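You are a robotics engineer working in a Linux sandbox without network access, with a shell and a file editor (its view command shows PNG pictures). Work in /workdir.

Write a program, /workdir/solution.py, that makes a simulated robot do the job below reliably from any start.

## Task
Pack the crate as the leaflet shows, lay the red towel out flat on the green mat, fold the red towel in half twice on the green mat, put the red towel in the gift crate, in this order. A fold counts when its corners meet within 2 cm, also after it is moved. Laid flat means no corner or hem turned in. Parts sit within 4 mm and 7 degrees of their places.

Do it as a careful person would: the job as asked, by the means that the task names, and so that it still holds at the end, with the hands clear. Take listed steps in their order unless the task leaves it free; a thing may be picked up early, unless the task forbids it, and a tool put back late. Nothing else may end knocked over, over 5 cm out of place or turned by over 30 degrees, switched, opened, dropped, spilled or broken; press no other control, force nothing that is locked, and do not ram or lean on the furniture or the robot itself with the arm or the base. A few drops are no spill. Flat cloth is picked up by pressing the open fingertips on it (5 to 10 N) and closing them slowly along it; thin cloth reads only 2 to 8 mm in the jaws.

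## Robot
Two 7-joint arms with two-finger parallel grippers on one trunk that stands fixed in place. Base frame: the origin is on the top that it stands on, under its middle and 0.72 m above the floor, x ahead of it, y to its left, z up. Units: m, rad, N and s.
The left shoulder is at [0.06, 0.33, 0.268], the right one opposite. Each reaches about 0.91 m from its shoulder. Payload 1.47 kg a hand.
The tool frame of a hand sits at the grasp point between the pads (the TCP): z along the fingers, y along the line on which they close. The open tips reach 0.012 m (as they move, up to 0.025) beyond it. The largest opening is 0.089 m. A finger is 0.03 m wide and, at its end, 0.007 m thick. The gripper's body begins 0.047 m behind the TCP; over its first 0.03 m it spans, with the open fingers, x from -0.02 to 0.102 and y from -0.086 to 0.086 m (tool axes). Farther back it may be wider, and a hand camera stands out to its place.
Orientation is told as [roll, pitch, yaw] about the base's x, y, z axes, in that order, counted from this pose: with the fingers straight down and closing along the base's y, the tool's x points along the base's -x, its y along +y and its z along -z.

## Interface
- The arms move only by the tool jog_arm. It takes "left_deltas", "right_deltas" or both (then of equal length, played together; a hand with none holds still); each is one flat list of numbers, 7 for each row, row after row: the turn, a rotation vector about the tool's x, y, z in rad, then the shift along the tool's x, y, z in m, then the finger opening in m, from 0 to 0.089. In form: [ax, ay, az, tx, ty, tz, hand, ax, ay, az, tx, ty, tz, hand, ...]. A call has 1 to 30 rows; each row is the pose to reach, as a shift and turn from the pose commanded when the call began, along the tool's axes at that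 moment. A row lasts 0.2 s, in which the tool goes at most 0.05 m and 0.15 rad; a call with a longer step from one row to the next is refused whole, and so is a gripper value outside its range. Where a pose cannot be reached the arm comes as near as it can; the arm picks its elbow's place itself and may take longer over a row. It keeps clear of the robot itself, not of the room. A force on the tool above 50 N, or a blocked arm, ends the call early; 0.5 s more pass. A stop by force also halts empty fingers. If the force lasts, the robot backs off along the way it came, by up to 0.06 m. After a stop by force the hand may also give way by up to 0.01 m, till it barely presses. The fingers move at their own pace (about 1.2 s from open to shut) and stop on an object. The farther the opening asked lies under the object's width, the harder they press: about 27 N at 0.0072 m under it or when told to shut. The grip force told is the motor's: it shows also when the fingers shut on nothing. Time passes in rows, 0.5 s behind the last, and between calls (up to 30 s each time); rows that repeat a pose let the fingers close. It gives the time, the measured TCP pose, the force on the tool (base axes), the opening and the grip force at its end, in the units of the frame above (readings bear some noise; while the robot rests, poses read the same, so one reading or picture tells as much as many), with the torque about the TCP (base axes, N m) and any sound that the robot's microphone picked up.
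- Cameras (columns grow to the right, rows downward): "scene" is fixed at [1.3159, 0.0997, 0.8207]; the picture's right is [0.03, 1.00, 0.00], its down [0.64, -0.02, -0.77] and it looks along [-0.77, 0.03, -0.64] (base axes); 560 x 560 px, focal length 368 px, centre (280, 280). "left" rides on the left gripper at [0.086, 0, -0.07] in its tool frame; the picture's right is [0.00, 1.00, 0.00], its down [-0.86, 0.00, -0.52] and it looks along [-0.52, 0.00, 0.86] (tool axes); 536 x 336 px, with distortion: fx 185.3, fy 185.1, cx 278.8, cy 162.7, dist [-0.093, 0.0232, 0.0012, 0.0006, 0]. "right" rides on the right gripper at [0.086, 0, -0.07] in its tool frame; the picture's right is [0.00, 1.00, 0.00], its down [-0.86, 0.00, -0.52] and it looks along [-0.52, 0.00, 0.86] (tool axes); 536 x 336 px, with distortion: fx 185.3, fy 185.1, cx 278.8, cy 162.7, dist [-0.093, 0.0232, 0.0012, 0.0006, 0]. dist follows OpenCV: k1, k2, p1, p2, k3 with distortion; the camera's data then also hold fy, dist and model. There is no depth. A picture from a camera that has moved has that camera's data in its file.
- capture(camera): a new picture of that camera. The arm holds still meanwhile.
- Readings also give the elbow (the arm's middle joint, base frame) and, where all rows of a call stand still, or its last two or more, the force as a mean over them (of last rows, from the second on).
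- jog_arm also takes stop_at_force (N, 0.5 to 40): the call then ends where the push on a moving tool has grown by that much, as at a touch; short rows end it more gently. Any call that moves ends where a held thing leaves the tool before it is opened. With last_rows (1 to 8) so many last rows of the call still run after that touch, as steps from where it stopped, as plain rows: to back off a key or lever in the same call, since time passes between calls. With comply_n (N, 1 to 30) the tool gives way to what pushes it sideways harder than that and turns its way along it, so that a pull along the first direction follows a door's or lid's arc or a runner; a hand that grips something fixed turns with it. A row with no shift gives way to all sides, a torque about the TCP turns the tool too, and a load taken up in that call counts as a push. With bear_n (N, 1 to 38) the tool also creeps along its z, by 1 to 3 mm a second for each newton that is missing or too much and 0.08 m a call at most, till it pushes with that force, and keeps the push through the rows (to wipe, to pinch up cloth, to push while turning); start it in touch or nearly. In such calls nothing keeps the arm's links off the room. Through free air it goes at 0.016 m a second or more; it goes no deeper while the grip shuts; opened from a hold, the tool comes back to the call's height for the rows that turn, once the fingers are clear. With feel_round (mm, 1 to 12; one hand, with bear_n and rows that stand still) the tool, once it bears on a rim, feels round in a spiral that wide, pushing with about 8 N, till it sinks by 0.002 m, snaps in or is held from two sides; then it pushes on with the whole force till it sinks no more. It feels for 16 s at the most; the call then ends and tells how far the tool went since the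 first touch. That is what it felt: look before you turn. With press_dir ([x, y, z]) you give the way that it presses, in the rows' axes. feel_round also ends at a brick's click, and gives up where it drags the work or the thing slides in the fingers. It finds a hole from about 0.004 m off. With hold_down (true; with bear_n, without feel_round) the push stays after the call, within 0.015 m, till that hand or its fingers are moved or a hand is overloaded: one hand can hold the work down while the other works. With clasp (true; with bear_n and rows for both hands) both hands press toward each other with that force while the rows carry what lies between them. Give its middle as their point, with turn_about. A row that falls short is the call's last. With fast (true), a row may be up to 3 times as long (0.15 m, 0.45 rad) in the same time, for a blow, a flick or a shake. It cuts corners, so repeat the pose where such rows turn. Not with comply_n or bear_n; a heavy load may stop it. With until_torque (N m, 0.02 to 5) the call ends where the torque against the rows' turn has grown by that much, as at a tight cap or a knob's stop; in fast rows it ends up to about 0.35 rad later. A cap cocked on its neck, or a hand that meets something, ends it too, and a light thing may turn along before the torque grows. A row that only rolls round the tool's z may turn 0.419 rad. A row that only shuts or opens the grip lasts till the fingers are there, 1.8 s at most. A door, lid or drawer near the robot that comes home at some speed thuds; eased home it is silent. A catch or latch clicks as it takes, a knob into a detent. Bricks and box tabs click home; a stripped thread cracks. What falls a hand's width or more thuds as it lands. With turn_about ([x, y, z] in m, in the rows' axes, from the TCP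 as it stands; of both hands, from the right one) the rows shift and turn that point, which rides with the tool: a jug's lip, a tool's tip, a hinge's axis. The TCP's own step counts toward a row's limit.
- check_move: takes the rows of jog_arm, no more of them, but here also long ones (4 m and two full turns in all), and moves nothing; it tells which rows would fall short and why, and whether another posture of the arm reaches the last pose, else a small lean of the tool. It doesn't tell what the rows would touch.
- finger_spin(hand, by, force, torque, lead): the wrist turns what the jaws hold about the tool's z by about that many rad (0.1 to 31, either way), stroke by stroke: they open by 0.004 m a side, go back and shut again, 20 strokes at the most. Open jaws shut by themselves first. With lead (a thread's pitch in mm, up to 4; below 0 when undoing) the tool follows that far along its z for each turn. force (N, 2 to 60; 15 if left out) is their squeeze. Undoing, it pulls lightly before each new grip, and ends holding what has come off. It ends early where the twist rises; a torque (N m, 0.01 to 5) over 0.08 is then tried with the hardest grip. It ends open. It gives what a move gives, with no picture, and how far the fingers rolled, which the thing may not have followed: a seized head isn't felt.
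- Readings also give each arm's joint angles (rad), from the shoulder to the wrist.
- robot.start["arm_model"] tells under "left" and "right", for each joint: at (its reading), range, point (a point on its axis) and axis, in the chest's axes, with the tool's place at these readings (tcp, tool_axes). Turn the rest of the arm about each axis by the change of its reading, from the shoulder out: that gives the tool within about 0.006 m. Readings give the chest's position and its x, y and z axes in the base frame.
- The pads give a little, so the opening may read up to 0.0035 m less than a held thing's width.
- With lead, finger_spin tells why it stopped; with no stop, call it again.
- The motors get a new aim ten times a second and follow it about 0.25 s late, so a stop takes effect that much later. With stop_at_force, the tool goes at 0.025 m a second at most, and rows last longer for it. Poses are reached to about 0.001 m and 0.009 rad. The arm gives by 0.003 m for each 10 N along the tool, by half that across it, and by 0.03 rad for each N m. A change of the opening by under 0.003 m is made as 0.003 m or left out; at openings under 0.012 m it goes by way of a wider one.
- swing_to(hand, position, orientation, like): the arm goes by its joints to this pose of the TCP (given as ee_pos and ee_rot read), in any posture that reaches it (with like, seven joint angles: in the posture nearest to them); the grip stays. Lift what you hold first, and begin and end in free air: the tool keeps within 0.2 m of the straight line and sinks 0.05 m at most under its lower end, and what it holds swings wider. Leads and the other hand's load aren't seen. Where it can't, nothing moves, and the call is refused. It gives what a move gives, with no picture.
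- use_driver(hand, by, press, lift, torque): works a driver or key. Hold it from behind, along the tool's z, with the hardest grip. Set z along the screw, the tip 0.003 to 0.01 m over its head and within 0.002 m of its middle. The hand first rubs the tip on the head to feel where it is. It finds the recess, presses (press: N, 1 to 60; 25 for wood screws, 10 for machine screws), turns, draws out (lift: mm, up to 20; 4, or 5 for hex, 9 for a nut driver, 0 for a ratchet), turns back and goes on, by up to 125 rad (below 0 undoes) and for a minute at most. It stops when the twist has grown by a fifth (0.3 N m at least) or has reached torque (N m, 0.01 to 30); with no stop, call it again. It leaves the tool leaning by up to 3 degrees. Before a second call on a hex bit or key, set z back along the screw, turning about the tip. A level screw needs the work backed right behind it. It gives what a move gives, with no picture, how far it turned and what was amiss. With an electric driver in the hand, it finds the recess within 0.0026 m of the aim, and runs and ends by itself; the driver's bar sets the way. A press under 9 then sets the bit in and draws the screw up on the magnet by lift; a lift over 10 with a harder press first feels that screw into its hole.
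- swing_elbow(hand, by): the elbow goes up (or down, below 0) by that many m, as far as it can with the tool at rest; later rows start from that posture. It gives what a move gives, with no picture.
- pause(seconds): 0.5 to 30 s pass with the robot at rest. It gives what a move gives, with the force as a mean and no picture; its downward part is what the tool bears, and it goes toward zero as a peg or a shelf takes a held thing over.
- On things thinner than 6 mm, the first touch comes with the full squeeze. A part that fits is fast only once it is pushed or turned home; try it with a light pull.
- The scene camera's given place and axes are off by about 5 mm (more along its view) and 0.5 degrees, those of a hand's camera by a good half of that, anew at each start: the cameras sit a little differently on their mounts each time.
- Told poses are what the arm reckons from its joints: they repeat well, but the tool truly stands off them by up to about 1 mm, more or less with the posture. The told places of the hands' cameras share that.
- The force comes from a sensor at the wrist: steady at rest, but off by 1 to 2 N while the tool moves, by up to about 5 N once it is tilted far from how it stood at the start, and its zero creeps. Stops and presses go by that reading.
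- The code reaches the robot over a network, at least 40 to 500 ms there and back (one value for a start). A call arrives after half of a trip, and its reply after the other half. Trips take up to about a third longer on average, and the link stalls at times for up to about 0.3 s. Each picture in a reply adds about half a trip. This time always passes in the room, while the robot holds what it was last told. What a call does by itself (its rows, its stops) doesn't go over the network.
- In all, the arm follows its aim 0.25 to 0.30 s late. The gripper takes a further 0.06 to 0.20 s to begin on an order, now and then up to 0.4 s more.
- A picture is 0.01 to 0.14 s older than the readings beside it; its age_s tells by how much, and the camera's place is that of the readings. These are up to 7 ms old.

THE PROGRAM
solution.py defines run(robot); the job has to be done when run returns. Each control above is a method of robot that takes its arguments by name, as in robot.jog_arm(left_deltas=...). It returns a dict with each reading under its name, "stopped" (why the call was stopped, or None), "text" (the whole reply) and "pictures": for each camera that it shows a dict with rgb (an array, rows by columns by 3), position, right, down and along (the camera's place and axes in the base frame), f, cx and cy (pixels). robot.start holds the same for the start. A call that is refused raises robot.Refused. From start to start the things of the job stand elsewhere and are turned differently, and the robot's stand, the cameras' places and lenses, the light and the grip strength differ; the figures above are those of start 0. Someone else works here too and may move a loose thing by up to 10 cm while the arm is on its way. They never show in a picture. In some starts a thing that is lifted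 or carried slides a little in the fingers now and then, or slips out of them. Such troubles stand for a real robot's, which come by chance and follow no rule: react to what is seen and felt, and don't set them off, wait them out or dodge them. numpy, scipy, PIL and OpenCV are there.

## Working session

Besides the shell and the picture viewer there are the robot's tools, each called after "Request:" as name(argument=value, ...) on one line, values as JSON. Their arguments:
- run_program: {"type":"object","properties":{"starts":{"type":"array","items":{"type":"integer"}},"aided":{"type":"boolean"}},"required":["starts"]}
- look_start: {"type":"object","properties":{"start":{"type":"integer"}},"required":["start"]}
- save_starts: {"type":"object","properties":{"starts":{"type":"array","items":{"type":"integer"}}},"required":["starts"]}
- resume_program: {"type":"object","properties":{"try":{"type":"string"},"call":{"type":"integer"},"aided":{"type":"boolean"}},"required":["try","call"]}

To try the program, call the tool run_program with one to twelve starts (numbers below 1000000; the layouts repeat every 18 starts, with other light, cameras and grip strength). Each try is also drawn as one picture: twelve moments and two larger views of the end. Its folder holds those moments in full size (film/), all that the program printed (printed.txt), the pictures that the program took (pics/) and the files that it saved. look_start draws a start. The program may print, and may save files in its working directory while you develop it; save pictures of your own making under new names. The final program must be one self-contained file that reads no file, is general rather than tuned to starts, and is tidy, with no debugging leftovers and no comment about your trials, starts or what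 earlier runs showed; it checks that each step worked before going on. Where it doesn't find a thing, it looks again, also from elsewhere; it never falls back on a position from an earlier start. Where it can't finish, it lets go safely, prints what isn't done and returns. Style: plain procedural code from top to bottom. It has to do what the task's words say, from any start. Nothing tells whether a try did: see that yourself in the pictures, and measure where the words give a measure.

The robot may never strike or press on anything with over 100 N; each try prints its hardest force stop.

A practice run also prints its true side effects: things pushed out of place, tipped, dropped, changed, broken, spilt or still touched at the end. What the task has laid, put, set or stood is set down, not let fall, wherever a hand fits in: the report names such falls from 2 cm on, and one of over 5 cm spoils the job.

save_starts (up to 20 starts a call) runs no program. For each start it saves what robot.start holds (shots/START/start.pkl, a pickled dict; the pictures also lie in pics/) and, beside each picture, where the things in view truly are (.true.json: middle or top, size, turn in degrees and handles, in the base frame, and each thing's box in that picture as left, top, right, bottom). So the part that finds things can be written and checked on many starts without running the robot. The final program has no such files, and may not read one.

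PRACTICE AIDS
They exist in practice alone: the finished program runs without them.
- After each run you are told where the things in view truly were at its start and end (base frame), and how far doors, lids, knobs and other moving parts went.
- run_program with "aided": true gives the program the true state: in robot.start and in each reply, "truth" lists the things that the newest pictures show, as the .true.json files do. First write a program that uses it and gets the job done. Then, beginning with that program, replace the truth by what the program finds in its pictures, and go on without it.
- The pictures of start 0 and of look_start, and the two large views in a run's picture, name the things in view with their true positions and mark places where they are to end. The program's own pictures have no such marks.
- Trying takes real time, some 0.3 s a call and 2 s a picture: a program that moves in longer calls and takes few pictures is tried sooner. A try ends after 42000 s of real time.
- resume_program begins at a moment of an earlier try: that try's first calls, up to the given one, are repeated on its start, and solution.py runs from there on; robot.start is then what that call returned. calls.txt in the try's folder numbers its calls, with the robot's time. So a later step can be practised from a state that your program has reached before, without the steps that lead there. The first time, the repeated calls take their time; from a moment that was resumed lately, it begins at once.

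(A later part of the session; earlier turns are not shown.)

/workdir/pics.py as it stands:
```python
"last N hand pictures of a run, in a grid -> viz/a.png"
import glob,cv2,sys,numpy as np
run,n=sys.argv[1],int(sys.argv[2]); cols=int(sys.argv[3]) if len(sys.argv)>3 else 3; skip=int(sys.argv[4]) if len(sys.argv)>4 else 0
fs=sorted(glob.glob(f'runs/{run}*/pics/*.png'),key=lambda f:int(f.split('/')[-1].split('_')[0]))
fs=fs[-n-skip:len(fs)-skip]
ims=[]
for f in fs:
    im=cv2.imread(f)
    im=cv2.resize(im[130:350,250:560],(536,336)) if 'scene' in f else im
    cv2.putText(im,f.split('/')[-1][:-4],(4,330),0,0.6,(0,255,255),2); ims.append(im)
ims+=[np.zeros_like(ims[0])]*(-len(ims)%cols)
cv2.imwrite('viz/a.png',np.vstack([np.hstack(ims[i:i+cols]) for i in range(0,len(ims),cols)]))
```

Request:
resume_program(try="079_start13", call=214, aided=true)

```text
start 13: the program ran to its end; ended at 637 s after 122 calls; force stops 0; side effects: none; picture: runs/098_start13/film.png
truly, at the start (base frame, m): long divider middle [0.544, 0.056, 0.031], turned -135.0 degrees; short divider middle [0.47, 0.067, 0.031], turned -135.0 degrees; short divider middle [0.428, 0.11, 0.031], turned -135.0 degrees; greeting board middle [0.527, 0.166, 0.049], turned 135.0 degrees; tea tin middle [0.661, 0.059, 0.035], turned -73.0 degrees; candle tin middle [0.694, 0.203, 0.031], turned -126.0 degrees; cocoa tin middle [0.61, 0.27, 0.033], turned -108.0 degrees; red towel middle [0.269, 0.386, 0.025], its own corners [[0.279, 0.375, 0.004], [0.181, 0.463, 0.009], [0.311, 0.311, 0.047], [0.346, 0.314, 0.004]], 20% lying open; green mat top [0.29, 0.368, 0.003], turned 135.0 degrees; gift crate leaflet middle [0.409, -0.148, 0.133], turned 136.0 degrees
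truly, at the end (base frame, m): long divider middle [0.544, 0.056, 0.031], turned -135.0 degrees; short divider middle [0.47, 0.067, 0.031], turned -135.0 degrees; short divider middle [0.428, 0.11, 0.031], turned -135.0 degrees; greeting board middle [0.527, 0.166, 0.049], turned 135.0 degrees; tea tin middle [0.661, 0.059, 0.035], turned -73.0 degrees; candle tin middle [0.694, 0.203, 0.031], turned -126.0 degrees; cocoa tin middle [0.61, 0.27, 0.033], turned -108.0 degrees; red towel middle [0.06, 0.706, 0.014], its own corners [[0.014, 0.782, 0.02], [0.042, 0.819, 0.01], [0.049, 0.822, 0.013], [0.056, 0.793, 0.006]], 26% lying open; green mat top [0.29, 0.368, 0.003], turned 135.0 degrees; gift crate top [0.064, 0.686, 0.005], turned 135.0 degrees; gift crate middle [0.032, 0.654, 0.021], turned 135.0 degrees; gift crate leaflet middle [0.409, -0.148, 0.133], turned 136.0 degrees
```

```bash
cd /workdir && grep '^#' runs/098_start13/log.txt | cut -c1-230; python pics.py 098 6
```

```text
# map ('(184,156,1) (-214,161,1) (-209,-110,12) (180,-113,11)', 0.99, 0.015)
# gathered left (-15,137,0) 0.0024 27.6
# gathered right (-18,-87,0) 0.0024 27.7
# hangs ('(-3,150,31) (-6,155,30) (2,-108,33) (44,-112,40)', 0.08, 0.231)
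# map ('(-23,163,1) (-37,165,1) (-20,-110,1) (-16,-110,11)', 0.51, 0.02)
# folded (-118,24,0) [0.0002 0.0014] 0.999 276
# strip [0.8 1.1 1.5 1.5 2.3 2.4 2.8 2.8 2.9]
# drawn ('(-28,160,1) (-37,165,1) (-20,-110,1) (-22,-108,12)', 0.51, 0.018)
# map ('(-28,160,1) (-37,165,1) (-20,-110,1) (-22,-108,12)', 0.51, 0.018)
# folded (-123,24,0) [-0.001  -0.0005] 1.0 276
# strip [3.4 3.5 3.7 4.6 4.7 5.  5.2 5.9]
# drawn ('(-32,159,1) (-37,165,1) (-20,-110,1) (-26,-107,12)', 0.51, 0.016)
# map ('(-32,159,1) (-37,165,1) (-20,-110,1) (-26,-107,12)', 0.51, 0.016)
# folded (-123,24,0) [-0.0015 -0.    ] 0.998 276
# strip [ 7.2  8.   8.8  9.1  9.4  9.7 10.1 11.6]
# hem (-25,29,0) (-24,29,0)
# gathered left (-37,29,0) 0.0027 28.2
# tent ('(-18,140,1) (-22,141,1) (-8,-82,1) (-12,-78,10)', 0.46, 0.062)
# gathered right (-213,19,0) 0.0024 9.5
# hangs ('(-137,181,48) (-134,185,41) (-127,177,41) (-112,156,49)', 0.11, 0.185)
# map ('(-91,142,5) (-96,146,4) (-93,146,3) (-93,134,1)', 0.26, 0.026)
# folded (-89,26,0) [-0.0022  0.0044] 0.993 13
# gathered left (-90,119,0) 0.0068 11.7
# held ('(-92,137,45) (-95,136,35) (-95,132,32) (-97,114,5)', 0.21, 0.059) 47
# towel ('(331,28,337) (334,30,328) (330,32,324) (317,25,295)', 0.11, 0.346)
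# towel ('(330,28,237) (333,29,228) (330,31,224) (316,25,194)', 0.12, 0.246)
# towel ('(404,78,158) (407,81,149) (405,83,145) (394,78,114)', 0.14, 0.166)
# ('(473,125,71) (477,128,63) (476,131,59) (468,132,26)', 0.2, 0.076) 46
# ('(464,120,48) (469,124,40) (466,128,34) (460,129,5)', 0.21, 0.053) 44
# stowed ('(466,91,73) (482,141,24) (472,149,14) (470,132,3)', 0.24, 0.085) 83
# pressed ('(489,95,17) (494,143,7) (491,150,11) (466,135,3)', 0.26, 0.035) 55
# patted ('(488,98,17) (494,144,7) (491,151,10) (466,135,3)', 0.26, 0.035) 54
```

View /workdir/viz/a.png

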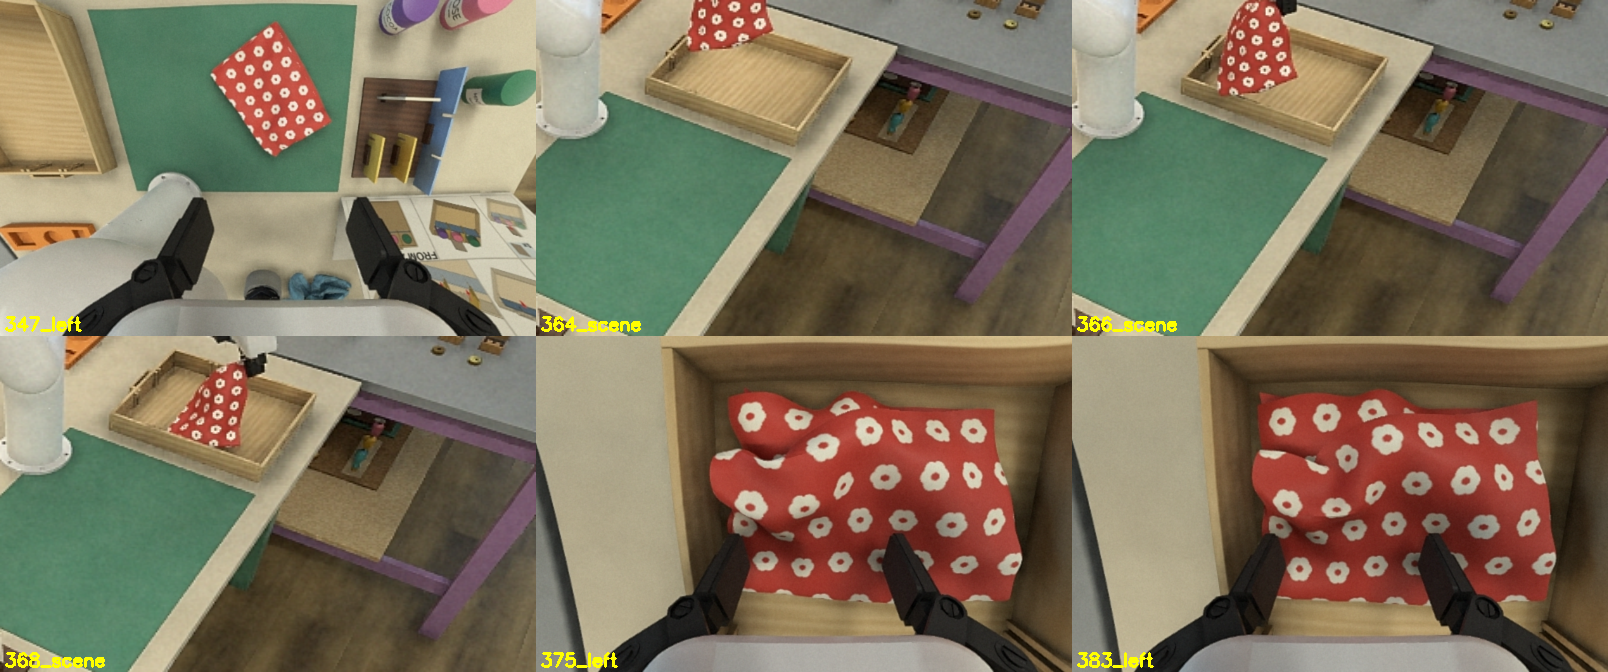

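```bash
cd /workdir && wc -l src/*.py dev/*.py && cat solution.py && ls runs | tail -5 && cat src/a_motion.py
```

```text
   264 src/a_motion.py
   206 src/b_vision.py
   130 src/c_things.py
   283 src/d_pack.py
   585 src/e_towel.py
   139 src/f_fold.py
    17 dev/corn.py
    13 dev/corn2.py
    21 dev/corn3.py
    12 dev/ed.py
    93 dev/fit.py
    88 dev/h.py
    14 dev/heaps.py
    55 dev/hems.py
     7 dev/hems2.py
    21 dev/hems3.py
    40 dev/kin.py
     7 dev/last.py
    33 dev/leaf.py
     9 dev/leaf2.py
    14 dev/lint.py
    30 dev/maps.py
    24 dev/off.py
    14 dev/post.py
    15 dev/rows.py
    12 dev/rows2.py
    11 dev/rows3.py
    11 dev/strip.py
     9 dev/t1.py
     7 dev/t2.py
    21 dev/t3.py
    13 dev/t4.py
    14 dev/t5.py
     7 dev/t6.py
    11 dev/t7.py
    31 dev/tools.py
   107 dev/x.py
  2388 total
import sys; sys.path.insert(0,'/workdir')
from dev.h import *
@guarded
def run(robot):
    r=resumed(robot)
    stow(*fold_again(*fold_once(towel_map())))
094_start13
095_start13
096_start13
097_start13
098_start13
"""Packs the gift crate, lays the towel flat, folds it twice and puts it into the crate."""
from itertools import product

import cv2
import numpy as np
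from scipy import ndimage
from scipy.optimize import least_squares
from scipy.spatial.transform import Rotation
from scipy.special import expit

UP = np.array([0.0, 0.0, 1.0])
DOWN_POSE = np.diag([-1.0, 1.0, -1.0])      # tool axes at roll = pitch = yaw = 0
CAMERA_AT = np.array([0.086, 0.0, -0.07])   # hand camera, in the tool frame
CAMERA_AXES = np.array([[0, 1, 0], [-0.8558, 0, -0.5173], [-0.5173, 0, 0.8558]]).T
HANDS = ("left", "right")
OPEN = 0.089
WRIST = 0.247          # how far the wrist lies behind the grasp point
SAFE_HEIGHT = 0.34     # of a hand that passes over the leaflet

state = {}      # the robot, its last readings, the openings asked and what was found so far


class Trouble(Exception):
    """A step could not be finished."""


# ---------------------------------------------------------------- geometry

def turn(vector):
    return cv2.Rodrigues(np.asarray(vector, float))[0]


def turn_between(a, b):
    """Rotation vector, in base axes, that takes the axes a to the axes b."""
    return Rotation.from_matrix(b @ a.T).as_rotvec()


def along(angle):
    return np.array([np.cos(angle), np.sin(angle), 0.0])


def heading(vector):
    return np.arctan2(vector[1], vector[0])


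def norm(vector):
    return float(np.linalg.norm(vector))


def unit(vector):
    return vector / max(norm(vector), 1e-9)


def wrap(angle, period=2 * np.pi):
    return (angle + period / 2) % period - period / 2


def at_height(point, z):
    return np.array([point[0], point[1], z])


def tool_axes(yaw, lean=(0, 0, 0)):
    """Fingers down at that yaw, then tipped toward the level vector lean by its length."""
    return turn(np.cross(lean, UP)) @ turn(yaw * UP) @ DOWN_POSE


def yaw_and_lean(axes):
    fingers = axes[:, 2]
    lean = unit(at_height(fingers, 0)) * np.arccos(np.clip(-fingers[2], -1, 1))
    return heading(-(turn(np.cross(UP, lean)) @ axes)[:, 0]), lean


# ---------------------------------------------------------------- moving the arms

def pose(hand):
    now = state["now"]
    axes = Rotation.from_euler("xyz", now[hand + "_ee_rot"]).as_matrix() @ DOWN_POSE
    return np.array(now[hand + "_ee_pos"]), axes


def aim(hand):
    return state["aim"].get(hand) or pose(hand)


def opening(hand):
    return state["now"][hand + "_gripper_width"]


def grip_force(hand):
    return state["now"][hand + "_grip_force"]


def force(hand):
    return np.array(state["now"][hand + "_force"])


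def wrench(hand):
    return np.array([state["now"][hand + "_force"], state["now"][hand + "_ft_torque"]])


def shoulder(hand):
    return state["shoulder"][hand]


def wrist_reach(hand, place, axes):
    return norm(place - WRIST * axes[:, 2] - shoulder(hand))


def cramped(hand, place, axes):
    """Whether a pose brings the wrist so near the shoulder that the elbow has to swing down."""
    return wrist_reach(hand, place, axes) < 0.2


def deltas(hand, rows):
    """Rows of (place, axes, opening) in the form that the arm takes; turns may pass half a round."""
    (here, axes), flat, last = aim(hand), [], np.zeros(3)
    for place, row_axes, width in rows:
        twist = axes.T @ turn_between(axes, row_axes)
        last = min(twist, twist - 2 * np.pi * unit(twist), key=lambda other: norm(other - last))
        flat += [*last, *(axes.T @ (place - here)), width]
    return {hand + "_deltas": [float(value) for value in flat]}


def play(paths, **options):
    """Runs rows of (place, axes[, opening]) for one or both hands; tells whether it was stopped."""
    if any(cramped(hand, *row[:2]) and not cramped(hand, *aim(hand)) for hand in paths for row in paths[hand]):
        raise Trouble("a hand would come too near its own base")
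    count = max(len(rows) for rows in paths.values())
    for first in range(0, count, 30):
        orders = {}
        for hand, rows in paths.items():
            part = []
            for row in (rows + rows[-1:] * count)[first:min(first + 30, count)]:
                if len(row) > 2:
                    state["asked"][hand] = row[2]
                part.append((*row[:2], state["asked"][hand]))
            orders.update(deltas(hand, part))
            state["aim"][hand] = part[-1][:2]
        state["now"] = state["robot"].jog_arm(**orders, **options)
        for hand in paths:
            follow_aim(hand, bool(state["now"]["stopped"] or "bear_n" in options))
        if state["now"]["stopped"] or "out of reach" in state["now"]["text"]:
            return True
    return False


def follow_aim(hand, lost):
    """Keeps track of the commanded pose, which the readings only show in coarse steps."""
    (place, axes), (true_place, true_axes) = aim(hand), pose(hand)
    shift, twist = true_place - place, turn_between(axes, true_axes)
    lost = lost or norm(shift) > 0.01 or norm(twist) > 0.06
    share = 1.0 if lost else 0.2 if norm(force(hand)) < 1.5 else 0.0
    state["aim"][hand] = place + share * shift, turn(share * twist) @ axes


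def line(start, end, step=0.04, count=None):
    shift, twist = end[0] - start[0], turn_between(start[1], end[1])
    count = count or int(max(norm(shift) / step, norm(twist) / 0.13)) + 1
    return [(start[0] + shift * k / count, turn(twist * k / count) @ start[1])
            for k in range(1, count + 1)]


def polar(hand, place, axes):
    """A pose about the shoulder. The yaw is counted so that the last joint never meets its stop."""
    out = place - shoulder(hand)
    bearing = heading(out)
    yaw, lean = yaw_and_lean(axes)
    return np.r_[norm(out[:2]), bearing, place[2], (yaw - bearing) % (2 * np.pi),
                 (turn(-bearing * UP) @ lean)[:2]]


def arc(hand, start, end, step=0.04):
    """Rows that lead round the arm's own base instead of past it."""
    a, b = polar(hand, *start), polar(hand, *end)
    wrist = np.pi - state["sense"][hand] * state["now"][hand + "_joint angles"][6]
    a[3] = wrist + wrap(a[3] - wrist)
    for count in range(1, 300):
        rows = []
        for k in range(count + 1):
            reach, bearing, z, yaw, lean_x, lean_y = a + (b - a) * k / count
            rows.append((at_height(shoulder(hand) + reach * along(bearing), z),
                         tool_axes(yaw + bearing, turn(bearing * UP) @ [lean_x, lean_y, 0])))
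        if all(norm(q[0] - p[0]) < step and norm(turn_between(p[1], q[1])) < 0.13
               for p, q in zip(rows, rows[1:])):
            return rows[1:]


def move(hand, place, axes=None, width=None, step=0.04, **options):
    if width is not None:
        state["asked"][hand] = width
    start = aim(hand)
    return play({hand: line(start, (place, start[1] if axes is None else axes), step)}, **options)


def travel(hand, place, axes, height, width=None):
    """Up to a clear height, round the base, and down to the place."""
    if width is not None:
        state["asked"][hand] = width
    mend_posture(hand)
    start = aim(hand)
    lifted = (at_height(start[0], max(height, start[0][2])), start[1])
    above = (at_height(place, max(height, place[2])), axes)
    rows = line(start, lifted) if height > start[0][2] + 0.002 else []
    rows += arc(hand, lifted, above)
    rows += line(above, (place, axes)) if above[0][2] > place[2] + 0.002 else []
    if play({hand: rows}):
        raise Trouble(f"the {hand} arm could not go where it was sent")
    raise_elbow(hand)


def descend(hand, z, touch, step=0.005):
    """Straight down to z, or till the push has grown by touch; tells whether it met something."""
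    place, axes = aim(hand)
    touched = move(hand, at_height(place, z), step=step, stop_at_force=touch)
    if touched:
        place, axes = line((place, axes), pose(hand), count=2)[0]
        state["aim"][hand] = at_height(place, pose(hand)[0][2]), axes
    return touched


def rise(hand, z):
    move(hand, at_height(aim(hand)[0], max(z, aim(hand)[0][2])))


def set_fingers(hand, width):
    play({hand: [(*aim(hand), width)]})


def can_reach(hand, place, axes):
    rows = arc(hand, aim(hand), (at_height(place, max(place[2], 0.15)), axes))
    rows = rows[::-1][::len(rows) // 10 + 1][::-1] + [(place, axes)]
    orders = deltas(hand, [(*row, state["asked"][hand]) for row in rows])
    return "short" not in state["robot"].check_move(**orders)["text"]


def wrist_turn(hand, place, yaw):
    """How far a yaw at that place turns the wrist from the middle of its range."""
    return abs(wrap(yaw - heading(place - shoulder(hand)) - np.pi))


def raise_elbow(hand):
    """Brings an elbow that has swung out sideways back over the line from shoulder to wrist."""
    place, axes = pose(hand)
    sideways = np.cross(UP, unit(at_height(place - WRIST * axes[:, 2] - shoulder(hand), 0)))
    if abs((np.array(state["now"][hand + "_elbow"]) - shoulder(hand)) @ sideways) > 0.06:
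        state["now"] = state["robot"].swing_elbow(hand=hand, by=0.3)
        follow_aim(hand, True)


def mend_posture(hand):
    """Turns back an upper arm that has swung round its shoulder: from there the elbow would sink."""
    if abs(state["now"][hand + "_joint angles"][2]) < np.pi / 2:
        return
    out = at_height(aim(hand)[0] - shoulder(hand), 0)
    rise(hand, 0.2)
    move(hand, aim(hand)[0] + max(0.0, 0.34 - norm(out)) * unit(out))
    now, joints = state["now"], state["now"][hand + "_joint angles"]
    like = [float(state["sense"][hand] * heading(out)), 0.0, 0.0, joints[3], 0.0, joints[5], joints[6]]
    try:
        state["now"] = state["robot"].swing_to(hand=hand, position=list(now[hand + "_ee_pos"]),
                                               orientation=list(now[hand + "_ee_rot"]), like=like)
    except state["robot"].Refused:
        return
    follow_aim(hand, True)
```

```bash
cd /workdir && cat src/f_fold.py && cat dev/h.py
```

```text
# ---------------------------------------------------------------- folding it and putting it away

def drape(direction, path):
    """Lifts the line that the hands hold, so that the two halves hang together, and trails them down.

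    The hands turn till their line has that direction. Each step of the path gives the place of its
    middle on the mat, how each hand leans, and the speed.
    """
    held = {hand: aim(hand) for hand in HANDS}
    half = at_height(held["left"][0] - held["right"][0], 0) / 2
    twist = turn(wrap(heading(direction) - heading(half)) * UP)
    for number, (middle, leans, step) in enumerate(path):
        carry({hand: (on_mat(*middle) + side * twist @ half, turn(np.cross(lean, UP)) @ twist @ held[hand][1])
               for hand, side, lean in zip(HANDS, (1, -1), leans)}, step)
        if number == 1:
            state["now"] = state["robot"].pause(seconds=1.5)
            note("hangs", corners())
    let_go(width=0.028)
    stand_by("right")


def measure_fold(size, direction):
    """The map and frame of the folded towel; too large an outline tells that its corners have not met."""
    view = cells, cloth, _ = towel_map(-0.1)
    frame = middle, _, sides = frame_of(cells, cloth, direction)
    note("folded", mm(middle), sides - size, round(cloth.sum() * MAP_CELL ** 2 / sides.prod(), 3), spread())
    if np.abs(sides - size).max() > 0.02:
        raise Trouble("the corners of the fold do not meet")
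    return view, frame


def hem_near(cells, cloth, place, out):
    """Where the towel ends on the line through a place."""
    beyond, aside = np.moveaxis((cells - place) @ np.c_[out, np.cross(UP, out)], -1, 0)
    band = (np.abs(aside) < 0.025) & (np.abs(beyond) < 0.016)
    return place + (cloth[band].mean() - 0.5) * 0.032 * out


def end_pattern(view, middle, axes, sides):
    """Where the flowers on top lie from the middle of the towel's left end."""
    spots = (flowers_on(*view) - hem_near(*view[:2], middle + sides[0] / 2 * axes[0], axes[0])) @ axes.T
    return spots[(np.abs(spots - (-0.055, 0)) < (0.036, 0.05)).all(1)]


def draw_back(place, out, far):
    """Presses the open fingertips on the top layer and slides it that far against the way out."""
    approach("left", at_height(place, 0.06), reaching("left", at_height(place, 0.03), -out), 0.08)
    touch_mat("left", tip_length(0.08))
    start = aim("left")
    end = (start[0] - far * out, start[1])
    play({"left": [start] * 2 + line(start, end, 0.003) + [end] * 2}, bear_n=4.0)
    rise("left", 0.07)
    note("drawn", corners())


def fold_once(view):
    """Folds the short hems onto each other, toward the left, with a narrow strip of the lower one bare."""
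    middle, axes, sides = frame_of(*view[:2])
    flat = end_pattern(view, middle, axes, sides)
    for hand, side in zip(HANDS, (1, -1)):
        pinch(hand, middle + side * (sides[1] / 2 - 0.025) * axes[1], axes[1], 0.042)
    aside, ahead = (NO_LEAN, way(0.6, 0)), (way(-0.3, 0),) * 2      # the right wrist keeps off the left arm
    drape(way(0, 1), (((-0.01, 0.02, 0.12), (NO_LEAN, way(0.3, 0)), 0.03), ((0.0, 0.02, 0.24), aside, 0.03),
                      ((0.02, 0.02, 0.225), aside, 0.03), ((-0.04, 0.02, 0.175), (NO_LEAN, way(0.4, 0)), 0.015),
                      ((-0.175, 0.02, 0.045), ahead, 0.02), ((-0.19, 0.02, 0.04), ahead, 0.008)))
    for _ in range(4):
        view, (middle, axes, sides) = measure_fold(TOWEL / (2, 1), way(1, 0))
        back, aside = (flat[:, None] - end_pattern(view, middle, axes, sides)).reshape(-1, 2).T
        strips = back[(np.abs(aside) < 0.008) & (np.abs(back - STRIP) < PITCH / 2)]
        note("strip", np.round(np.sort(strips) * 1e3, 1))
        if len(strips) < 3:
            break
        lacking = STRIP - np.median(strips)
        if -0.004 < lacking < 0.0015:
            return middle, axes, sides
        draw_back(middle - 0.025 * axes[0], axes[0], 1.3 * lacking + np.copysign(0.002, lacking))
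    raise Trouble("the short hems do not lie on each other")


def pinch_open_end(middle, axes, sides):
    """Fingers only pick up the layer that they touch, so they lean onto the bare strip of the lower one."""
    out = axes[0]
    hem, lean = middle + sides[0] / 2 * out, -LEAN * out
    travel("left", at_height(hem + 0.03 * out, 0.07), tool_axes(heading(out), lean), 0.07, 0.045)
    cells = grid(hem, 0.05, MAP_CELL) + (MAT_TOP + 0.001) * UP
    seen = hem_near(cells, cloth_on(look("left"), cells), hem, out)
    note("hem", mm(hem), mm(seen))
    gather("left", seen - (0.003 + 0.015 * np.cos(LEAN)) * out, -out, 0.045, lean=lean)
    rise("left", 0.07)
    note("tent", corners())
    picture, corner = look("left"), middle + (sides / 2 - (0.015, 0.008)) * (1, -1) @ axes
    left_bare = np.median(sample(contrast(picture, "green"), project(picture, grid(corner, 0.004, MAP_CELL)))) > 3
    if not holds_cloth("left") or not left_bare:
        raise Trouble("the lower layer was not caught")


STRIP, LEAN = 0.008, 0.9


def fold_again(middle, axes, sides):
    """Folds the long hems onto each other; the four corners end on the far left."""
    pinch_open_end(middle, axes, sides)
    pinch("right", middle + (0.008 - sides[0] / 2) * axes[0], axes[0], 0.05)
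    end, forth = np.array([-0.035, 0.0]), np.array([0.82, -0.57])
    drape(way(0.57, 0.82), [((*(end - far * forth), z), np.outer(leans, way(*forth)), step) for far, z, leans, step in (
        (0.11, 0.14, (0, 0), 0.03), (0.175, 0.19, (0, 0), 0.03), (0.18, 0.16, (0, 0), 0.03), (0.11, 0.115, (0, 0), 0.015),
        (0.035, 0.038, (-0.3, 0.1), 0.02), (0.025, 0.034, (-0.35, 0.1), 0.005), (0.0, 0.034, (-0.35, 0.15), 0.006))])
    return measure_fold(TOWEL / 2, way(0.57, 0.82))[1]


def stow(middle, axes, sides, depth=0.028, pitch=0.5, low=0.036):
    """Carries the folded towel by its four corners and trails it down into the crate's large compartment."""
    tip, outward = sides @ axes / 2, unit(axes[0] + axes[1])
    pinch("left", middle + tip - depth * outward, outward, OPEN)
    note("held", corners(), spread())
    length = 2 * norm(tip)
    carry({"left": (at_height(middle - 0.3 * tip, length + 0.06), aim("left")[1])}, 0.02)
    end = shifted(state["crate"], 0.045 - HALF_WIDTH, HALF_DEPTH - 0.045, np.pi)
    forth, outward = along(end[2] - np.arctan2(TOWEL[1], TOWEL[0])), along(end[2] - np.pi / 4)

    def over(far, z, lean):
        return at_height(end, z) - far * forth, tool_axes(heading(-outward), lean * outward)

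    travel("left", *over(0.17, length + 0.09, 0.2), 0.0)
    state["now"] = state["robot"].pause(seconds=1.0)
    shot()
    for far, z, lean, step in ((0.17, length - 0.01, 0.2, 0.015), (0.08, 0.15, 0.3, 0.012),
                               (-0.005, 0.06, pitch, 0.012), (0.005, low, pitch, 0.005)):
        carry({"left": over(far, z, lean)}, step)
        shot() if far > 0.05 else note(corners(), spread())
    let_go(["left"], 0.035)
    note("stowed", corners(), spread())
    view = viewpoint(at_height(end, 0.13) - 0.03 * forth, heading(way(0, -1)), 0.4)
    travel("left", *view, 0.1, OPEN); look("left")
    travel("left", *over(0.0, 0.07, 0.0), 0.09, 0.0)
    descend("left", 0.02, 3.0, step=0.003); note("pressed", corners(), spread())
    rise("left", 0.09)
    note("patted", corners(), spread())
    travel("left", *view, 0.1, OPEN); look("left")
"dev harness: builds the solution from src/ and logs each call"
import glob,time,numpy as np,pickle
np.set_printoptions(precision=4,suppress=True,linewidth=170)
LOG=[]
class Spy:
    def __init__(s,robot): s.r=robot; s.Refused=robot.Refused; s.start=robot.start; s.truth=robot.start.get('truth'); s.f=open('log.txt','a'); s.n=0
    def __getattr__(s,name):
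        def call(**kw):
            t=time.time(); s.n+=1
            try: r=getattr(s.r,name)(**kw)
            except s.r.Refused as e:
                print(s.n,name,'REFUSED',e,file=s.f,flush=True); raise
            if 'truth' in r: s.truth=r['truth']
            if name=='capture': print(s.n,name,kw,file=s.f,flush=True); return r
            if name=='check_move': print(s.n,name,r['text'],file=s.f,flush=True); return r
            extra=[l for l in r['text'].split('\n') if not l.startswith(('time_s','left_','right_','chest','left joints','right joints'))]
            hs=[h for h in('left','right') if h+'_deltas' in kw or kw.get('hand')==h] or ['left','right']
            o={k:v for k,v in kw.items() if 'deltas' not in k and k not in('like','position','orientation','hand')}
            for h in hs:
                print(f"{s.n} {name[:5]} t={r['time_s']} ({time.time()-t:.0f}) {h[0]} n={len(kw.get(h+'_deltas',[]))//7} p={r[h+'_ee_pos']} r={r[h+'_ee_rot']} F={r[h+'_force']} T={r[h+'_ft_torque']} w={r[h+'_gripper_width']} g={r[h+'_grip_force']} q={np.round(r[h+'_joint angles'],2).tolist()}",o or '',extra or '',file=s.f,flush=True)
            return r
        return call
    def note(s,*a): print('#',*a,file=s.f,flush=True)
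def source(): return '\n\n'.join(open(f).read() for f in sorted(glob.glob('/workdir/src/*.py')))
exec(compile(source(),'src','exec'),globals())
def init(robot):
    spy=Spy(robot); st=robot.start
    state.update(robot=spy,now=st,aim={},places={},tried=[],chance=np.random.default_rng(0),mount={h:np.zeros(6) for h in HANDS},gains={h:np.ones(3) for h in HANDS},asked={h:(min(OPEN,st[h+'_gripper_width']) if st[h+'_grip_force']<3 else 0.0) for h in HANDS},
        shoulder={'left':np.array([.06,.33,.268]),'right':np.array([.06,-.33,.268])})
    mod=pickle.load(open('/workdir/shots/0/start.pkl','rb'))['arm_model']
    state['sense']={h:np.sign(np.dot(mod[h]['axis'][6],mod[h]['tool_axes'][2])) for h in HANDS}
    return spy
def note(*a): state['robot'].note(*a)
def thing(name): return [t for t in state['robot'].truth if t['name']==name]
s_=np.sqrt(.5); U=np.array([-s_,s_,0]); V=np.array([s_,s_,0]); MAT=np.array([0.29,0.368,0.003])
def M(u,v,z=0.): return MAT+u*U+v*V+z*UP
def toM(p): d=np.array(p)-MAT; return np.array([d@U,d@V,d[2]])
rad=np.radians
def corners():
    t=thing('red towel')
    return (' '.join('(%d,%d,%d)'%tuple(np.round(toM(c)*1e3)) for c in t[0]['own_corners']),t[0]['lies_open'],t[0]['top_z']) if t else None
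def packed(robot):
    r=init(robot); state.update(pickle.load(open('/workdir/dev/state0.pkl','rb')))
    state['mat']=np.array([0.29,0.368,rad(135)]); state['hanging']=M(-0.15,0.05); return r
def shot(c='scene'):
    state['robot'].capture(camera=c); note('towel',corners())
def bare(robot):
    r=init(robot); state['mat']=np.array([0.29,0.368,rad(135)]); state['hanging']=M(-0.15,0.02)
    P=look_round({'right':[40]}); park('right'); P+=look_round({'left':[15]}); balance_colours(P); return r
def guarded(f):
    def run(robot):
        try: f(robot)
        except Exception as e:
            import traceback; note('FAILED',repr(e),[(x.name,x.lineno) for x in traceback.extract_tb(e.__traceback__)][1:5])
    return run

def mm(p): return '(%d,%d,%d)'%tuple(np.round(toM(p)*1e3))
def stroke(hand,a,b,axes,gap):
    off=-0.025*axes[:,2]+(gap+0.007*abs(axes[2,1])+0.015*abs(axes[2,0]))*UP
    move(hand,a+off+0.05*UP,axes,0.0); move(hand,a+off,step=0.015)
    move(hand,b+off,step=0.01); move(hand,b+off-0.04*axes[:,2]); shot(hand)
def resumed(robot):
    r=packed(robot); state['mount']['left'][:]=0; state['gains']={h:np.ones(3) for h in HANDS}; return r
def tilt(axes,lean): return turn(np.cross(lean,UP))@axes
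def ext(w): return np.interp(w,[0.015,0.03,0.045,0.06,0.075,0.089],[0.025,0.0247,0.0235,0.0212,0.0172,0.0121])
def spread():
    c=np.array(thing('red towel')[0]['own_corners']); return round(1e3*max(norm(a-b) for a in c for b in c))
def sweep(hand,middle,axes,span,end=0.0,shift=np.zeros(3),press=7):
    tips=lambda w,z: at_height(middle+(span-w)/2*shift,z)-ext(w)*axes[:,2]
    travel(hand,tips(span,0.03),axes,0.12,span); descend(hand,0.015,3,step=0.0015)
    z=(aim(hand)[0]+ext(span)*axes[:,2])[2]
    ws=np.r_[[span]*3,np.linspace(span,end,int((span-end)/0.005)+1)[1:],[end]*2]
    play({hand:[(tips(w,z),axes,w) for w in ws]},bear_n=press); note('swept',hand,opening(hand),force(hand),state['now'][hand+'_grip_force'])
    rise(hand,0.045)
def variant():
    "pops the next line of dev/queue.txt"
    L=open('/workdir/dev/queue.txt').read().split('\n'); open('/workdir/dev/queue.txt','w').write('\n'.join(L[1:])); note('variant',L[0]); return L[0]

import os,re
START=int(re.findall(r'start(\d+)',os.getcwd())[-1]) if 'start' in os.getcwd() else -1
KEEP=('mount','gains','mat','crate','hanging')
def keep(): os.makedirs('/workdir/dev/cal',exist_ok=True); pickle.dump({k:state[k] for k in KEEP},open(f'/workdir/dev/cal/{START}.pkl','wb'))
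def resumed(robot):
    r=init(robot); state.update(pickle.load(open(f'/workdir/dev/cal/{START}.pkl','rb'))); return r
def bare(robot):
    r=init(robot); P=survey(robot.start); measure_crate('left',spot_crate(P))
    state['mat']=fit([p for p in P if p['hand']=='left'],mat_outline(),'green',state['mat'],(4,2.5))[0]
    state['hanging']=on_mat(-0.15,0.02); note('mat',state['mat']); keep(); state['P']=P; return r
```

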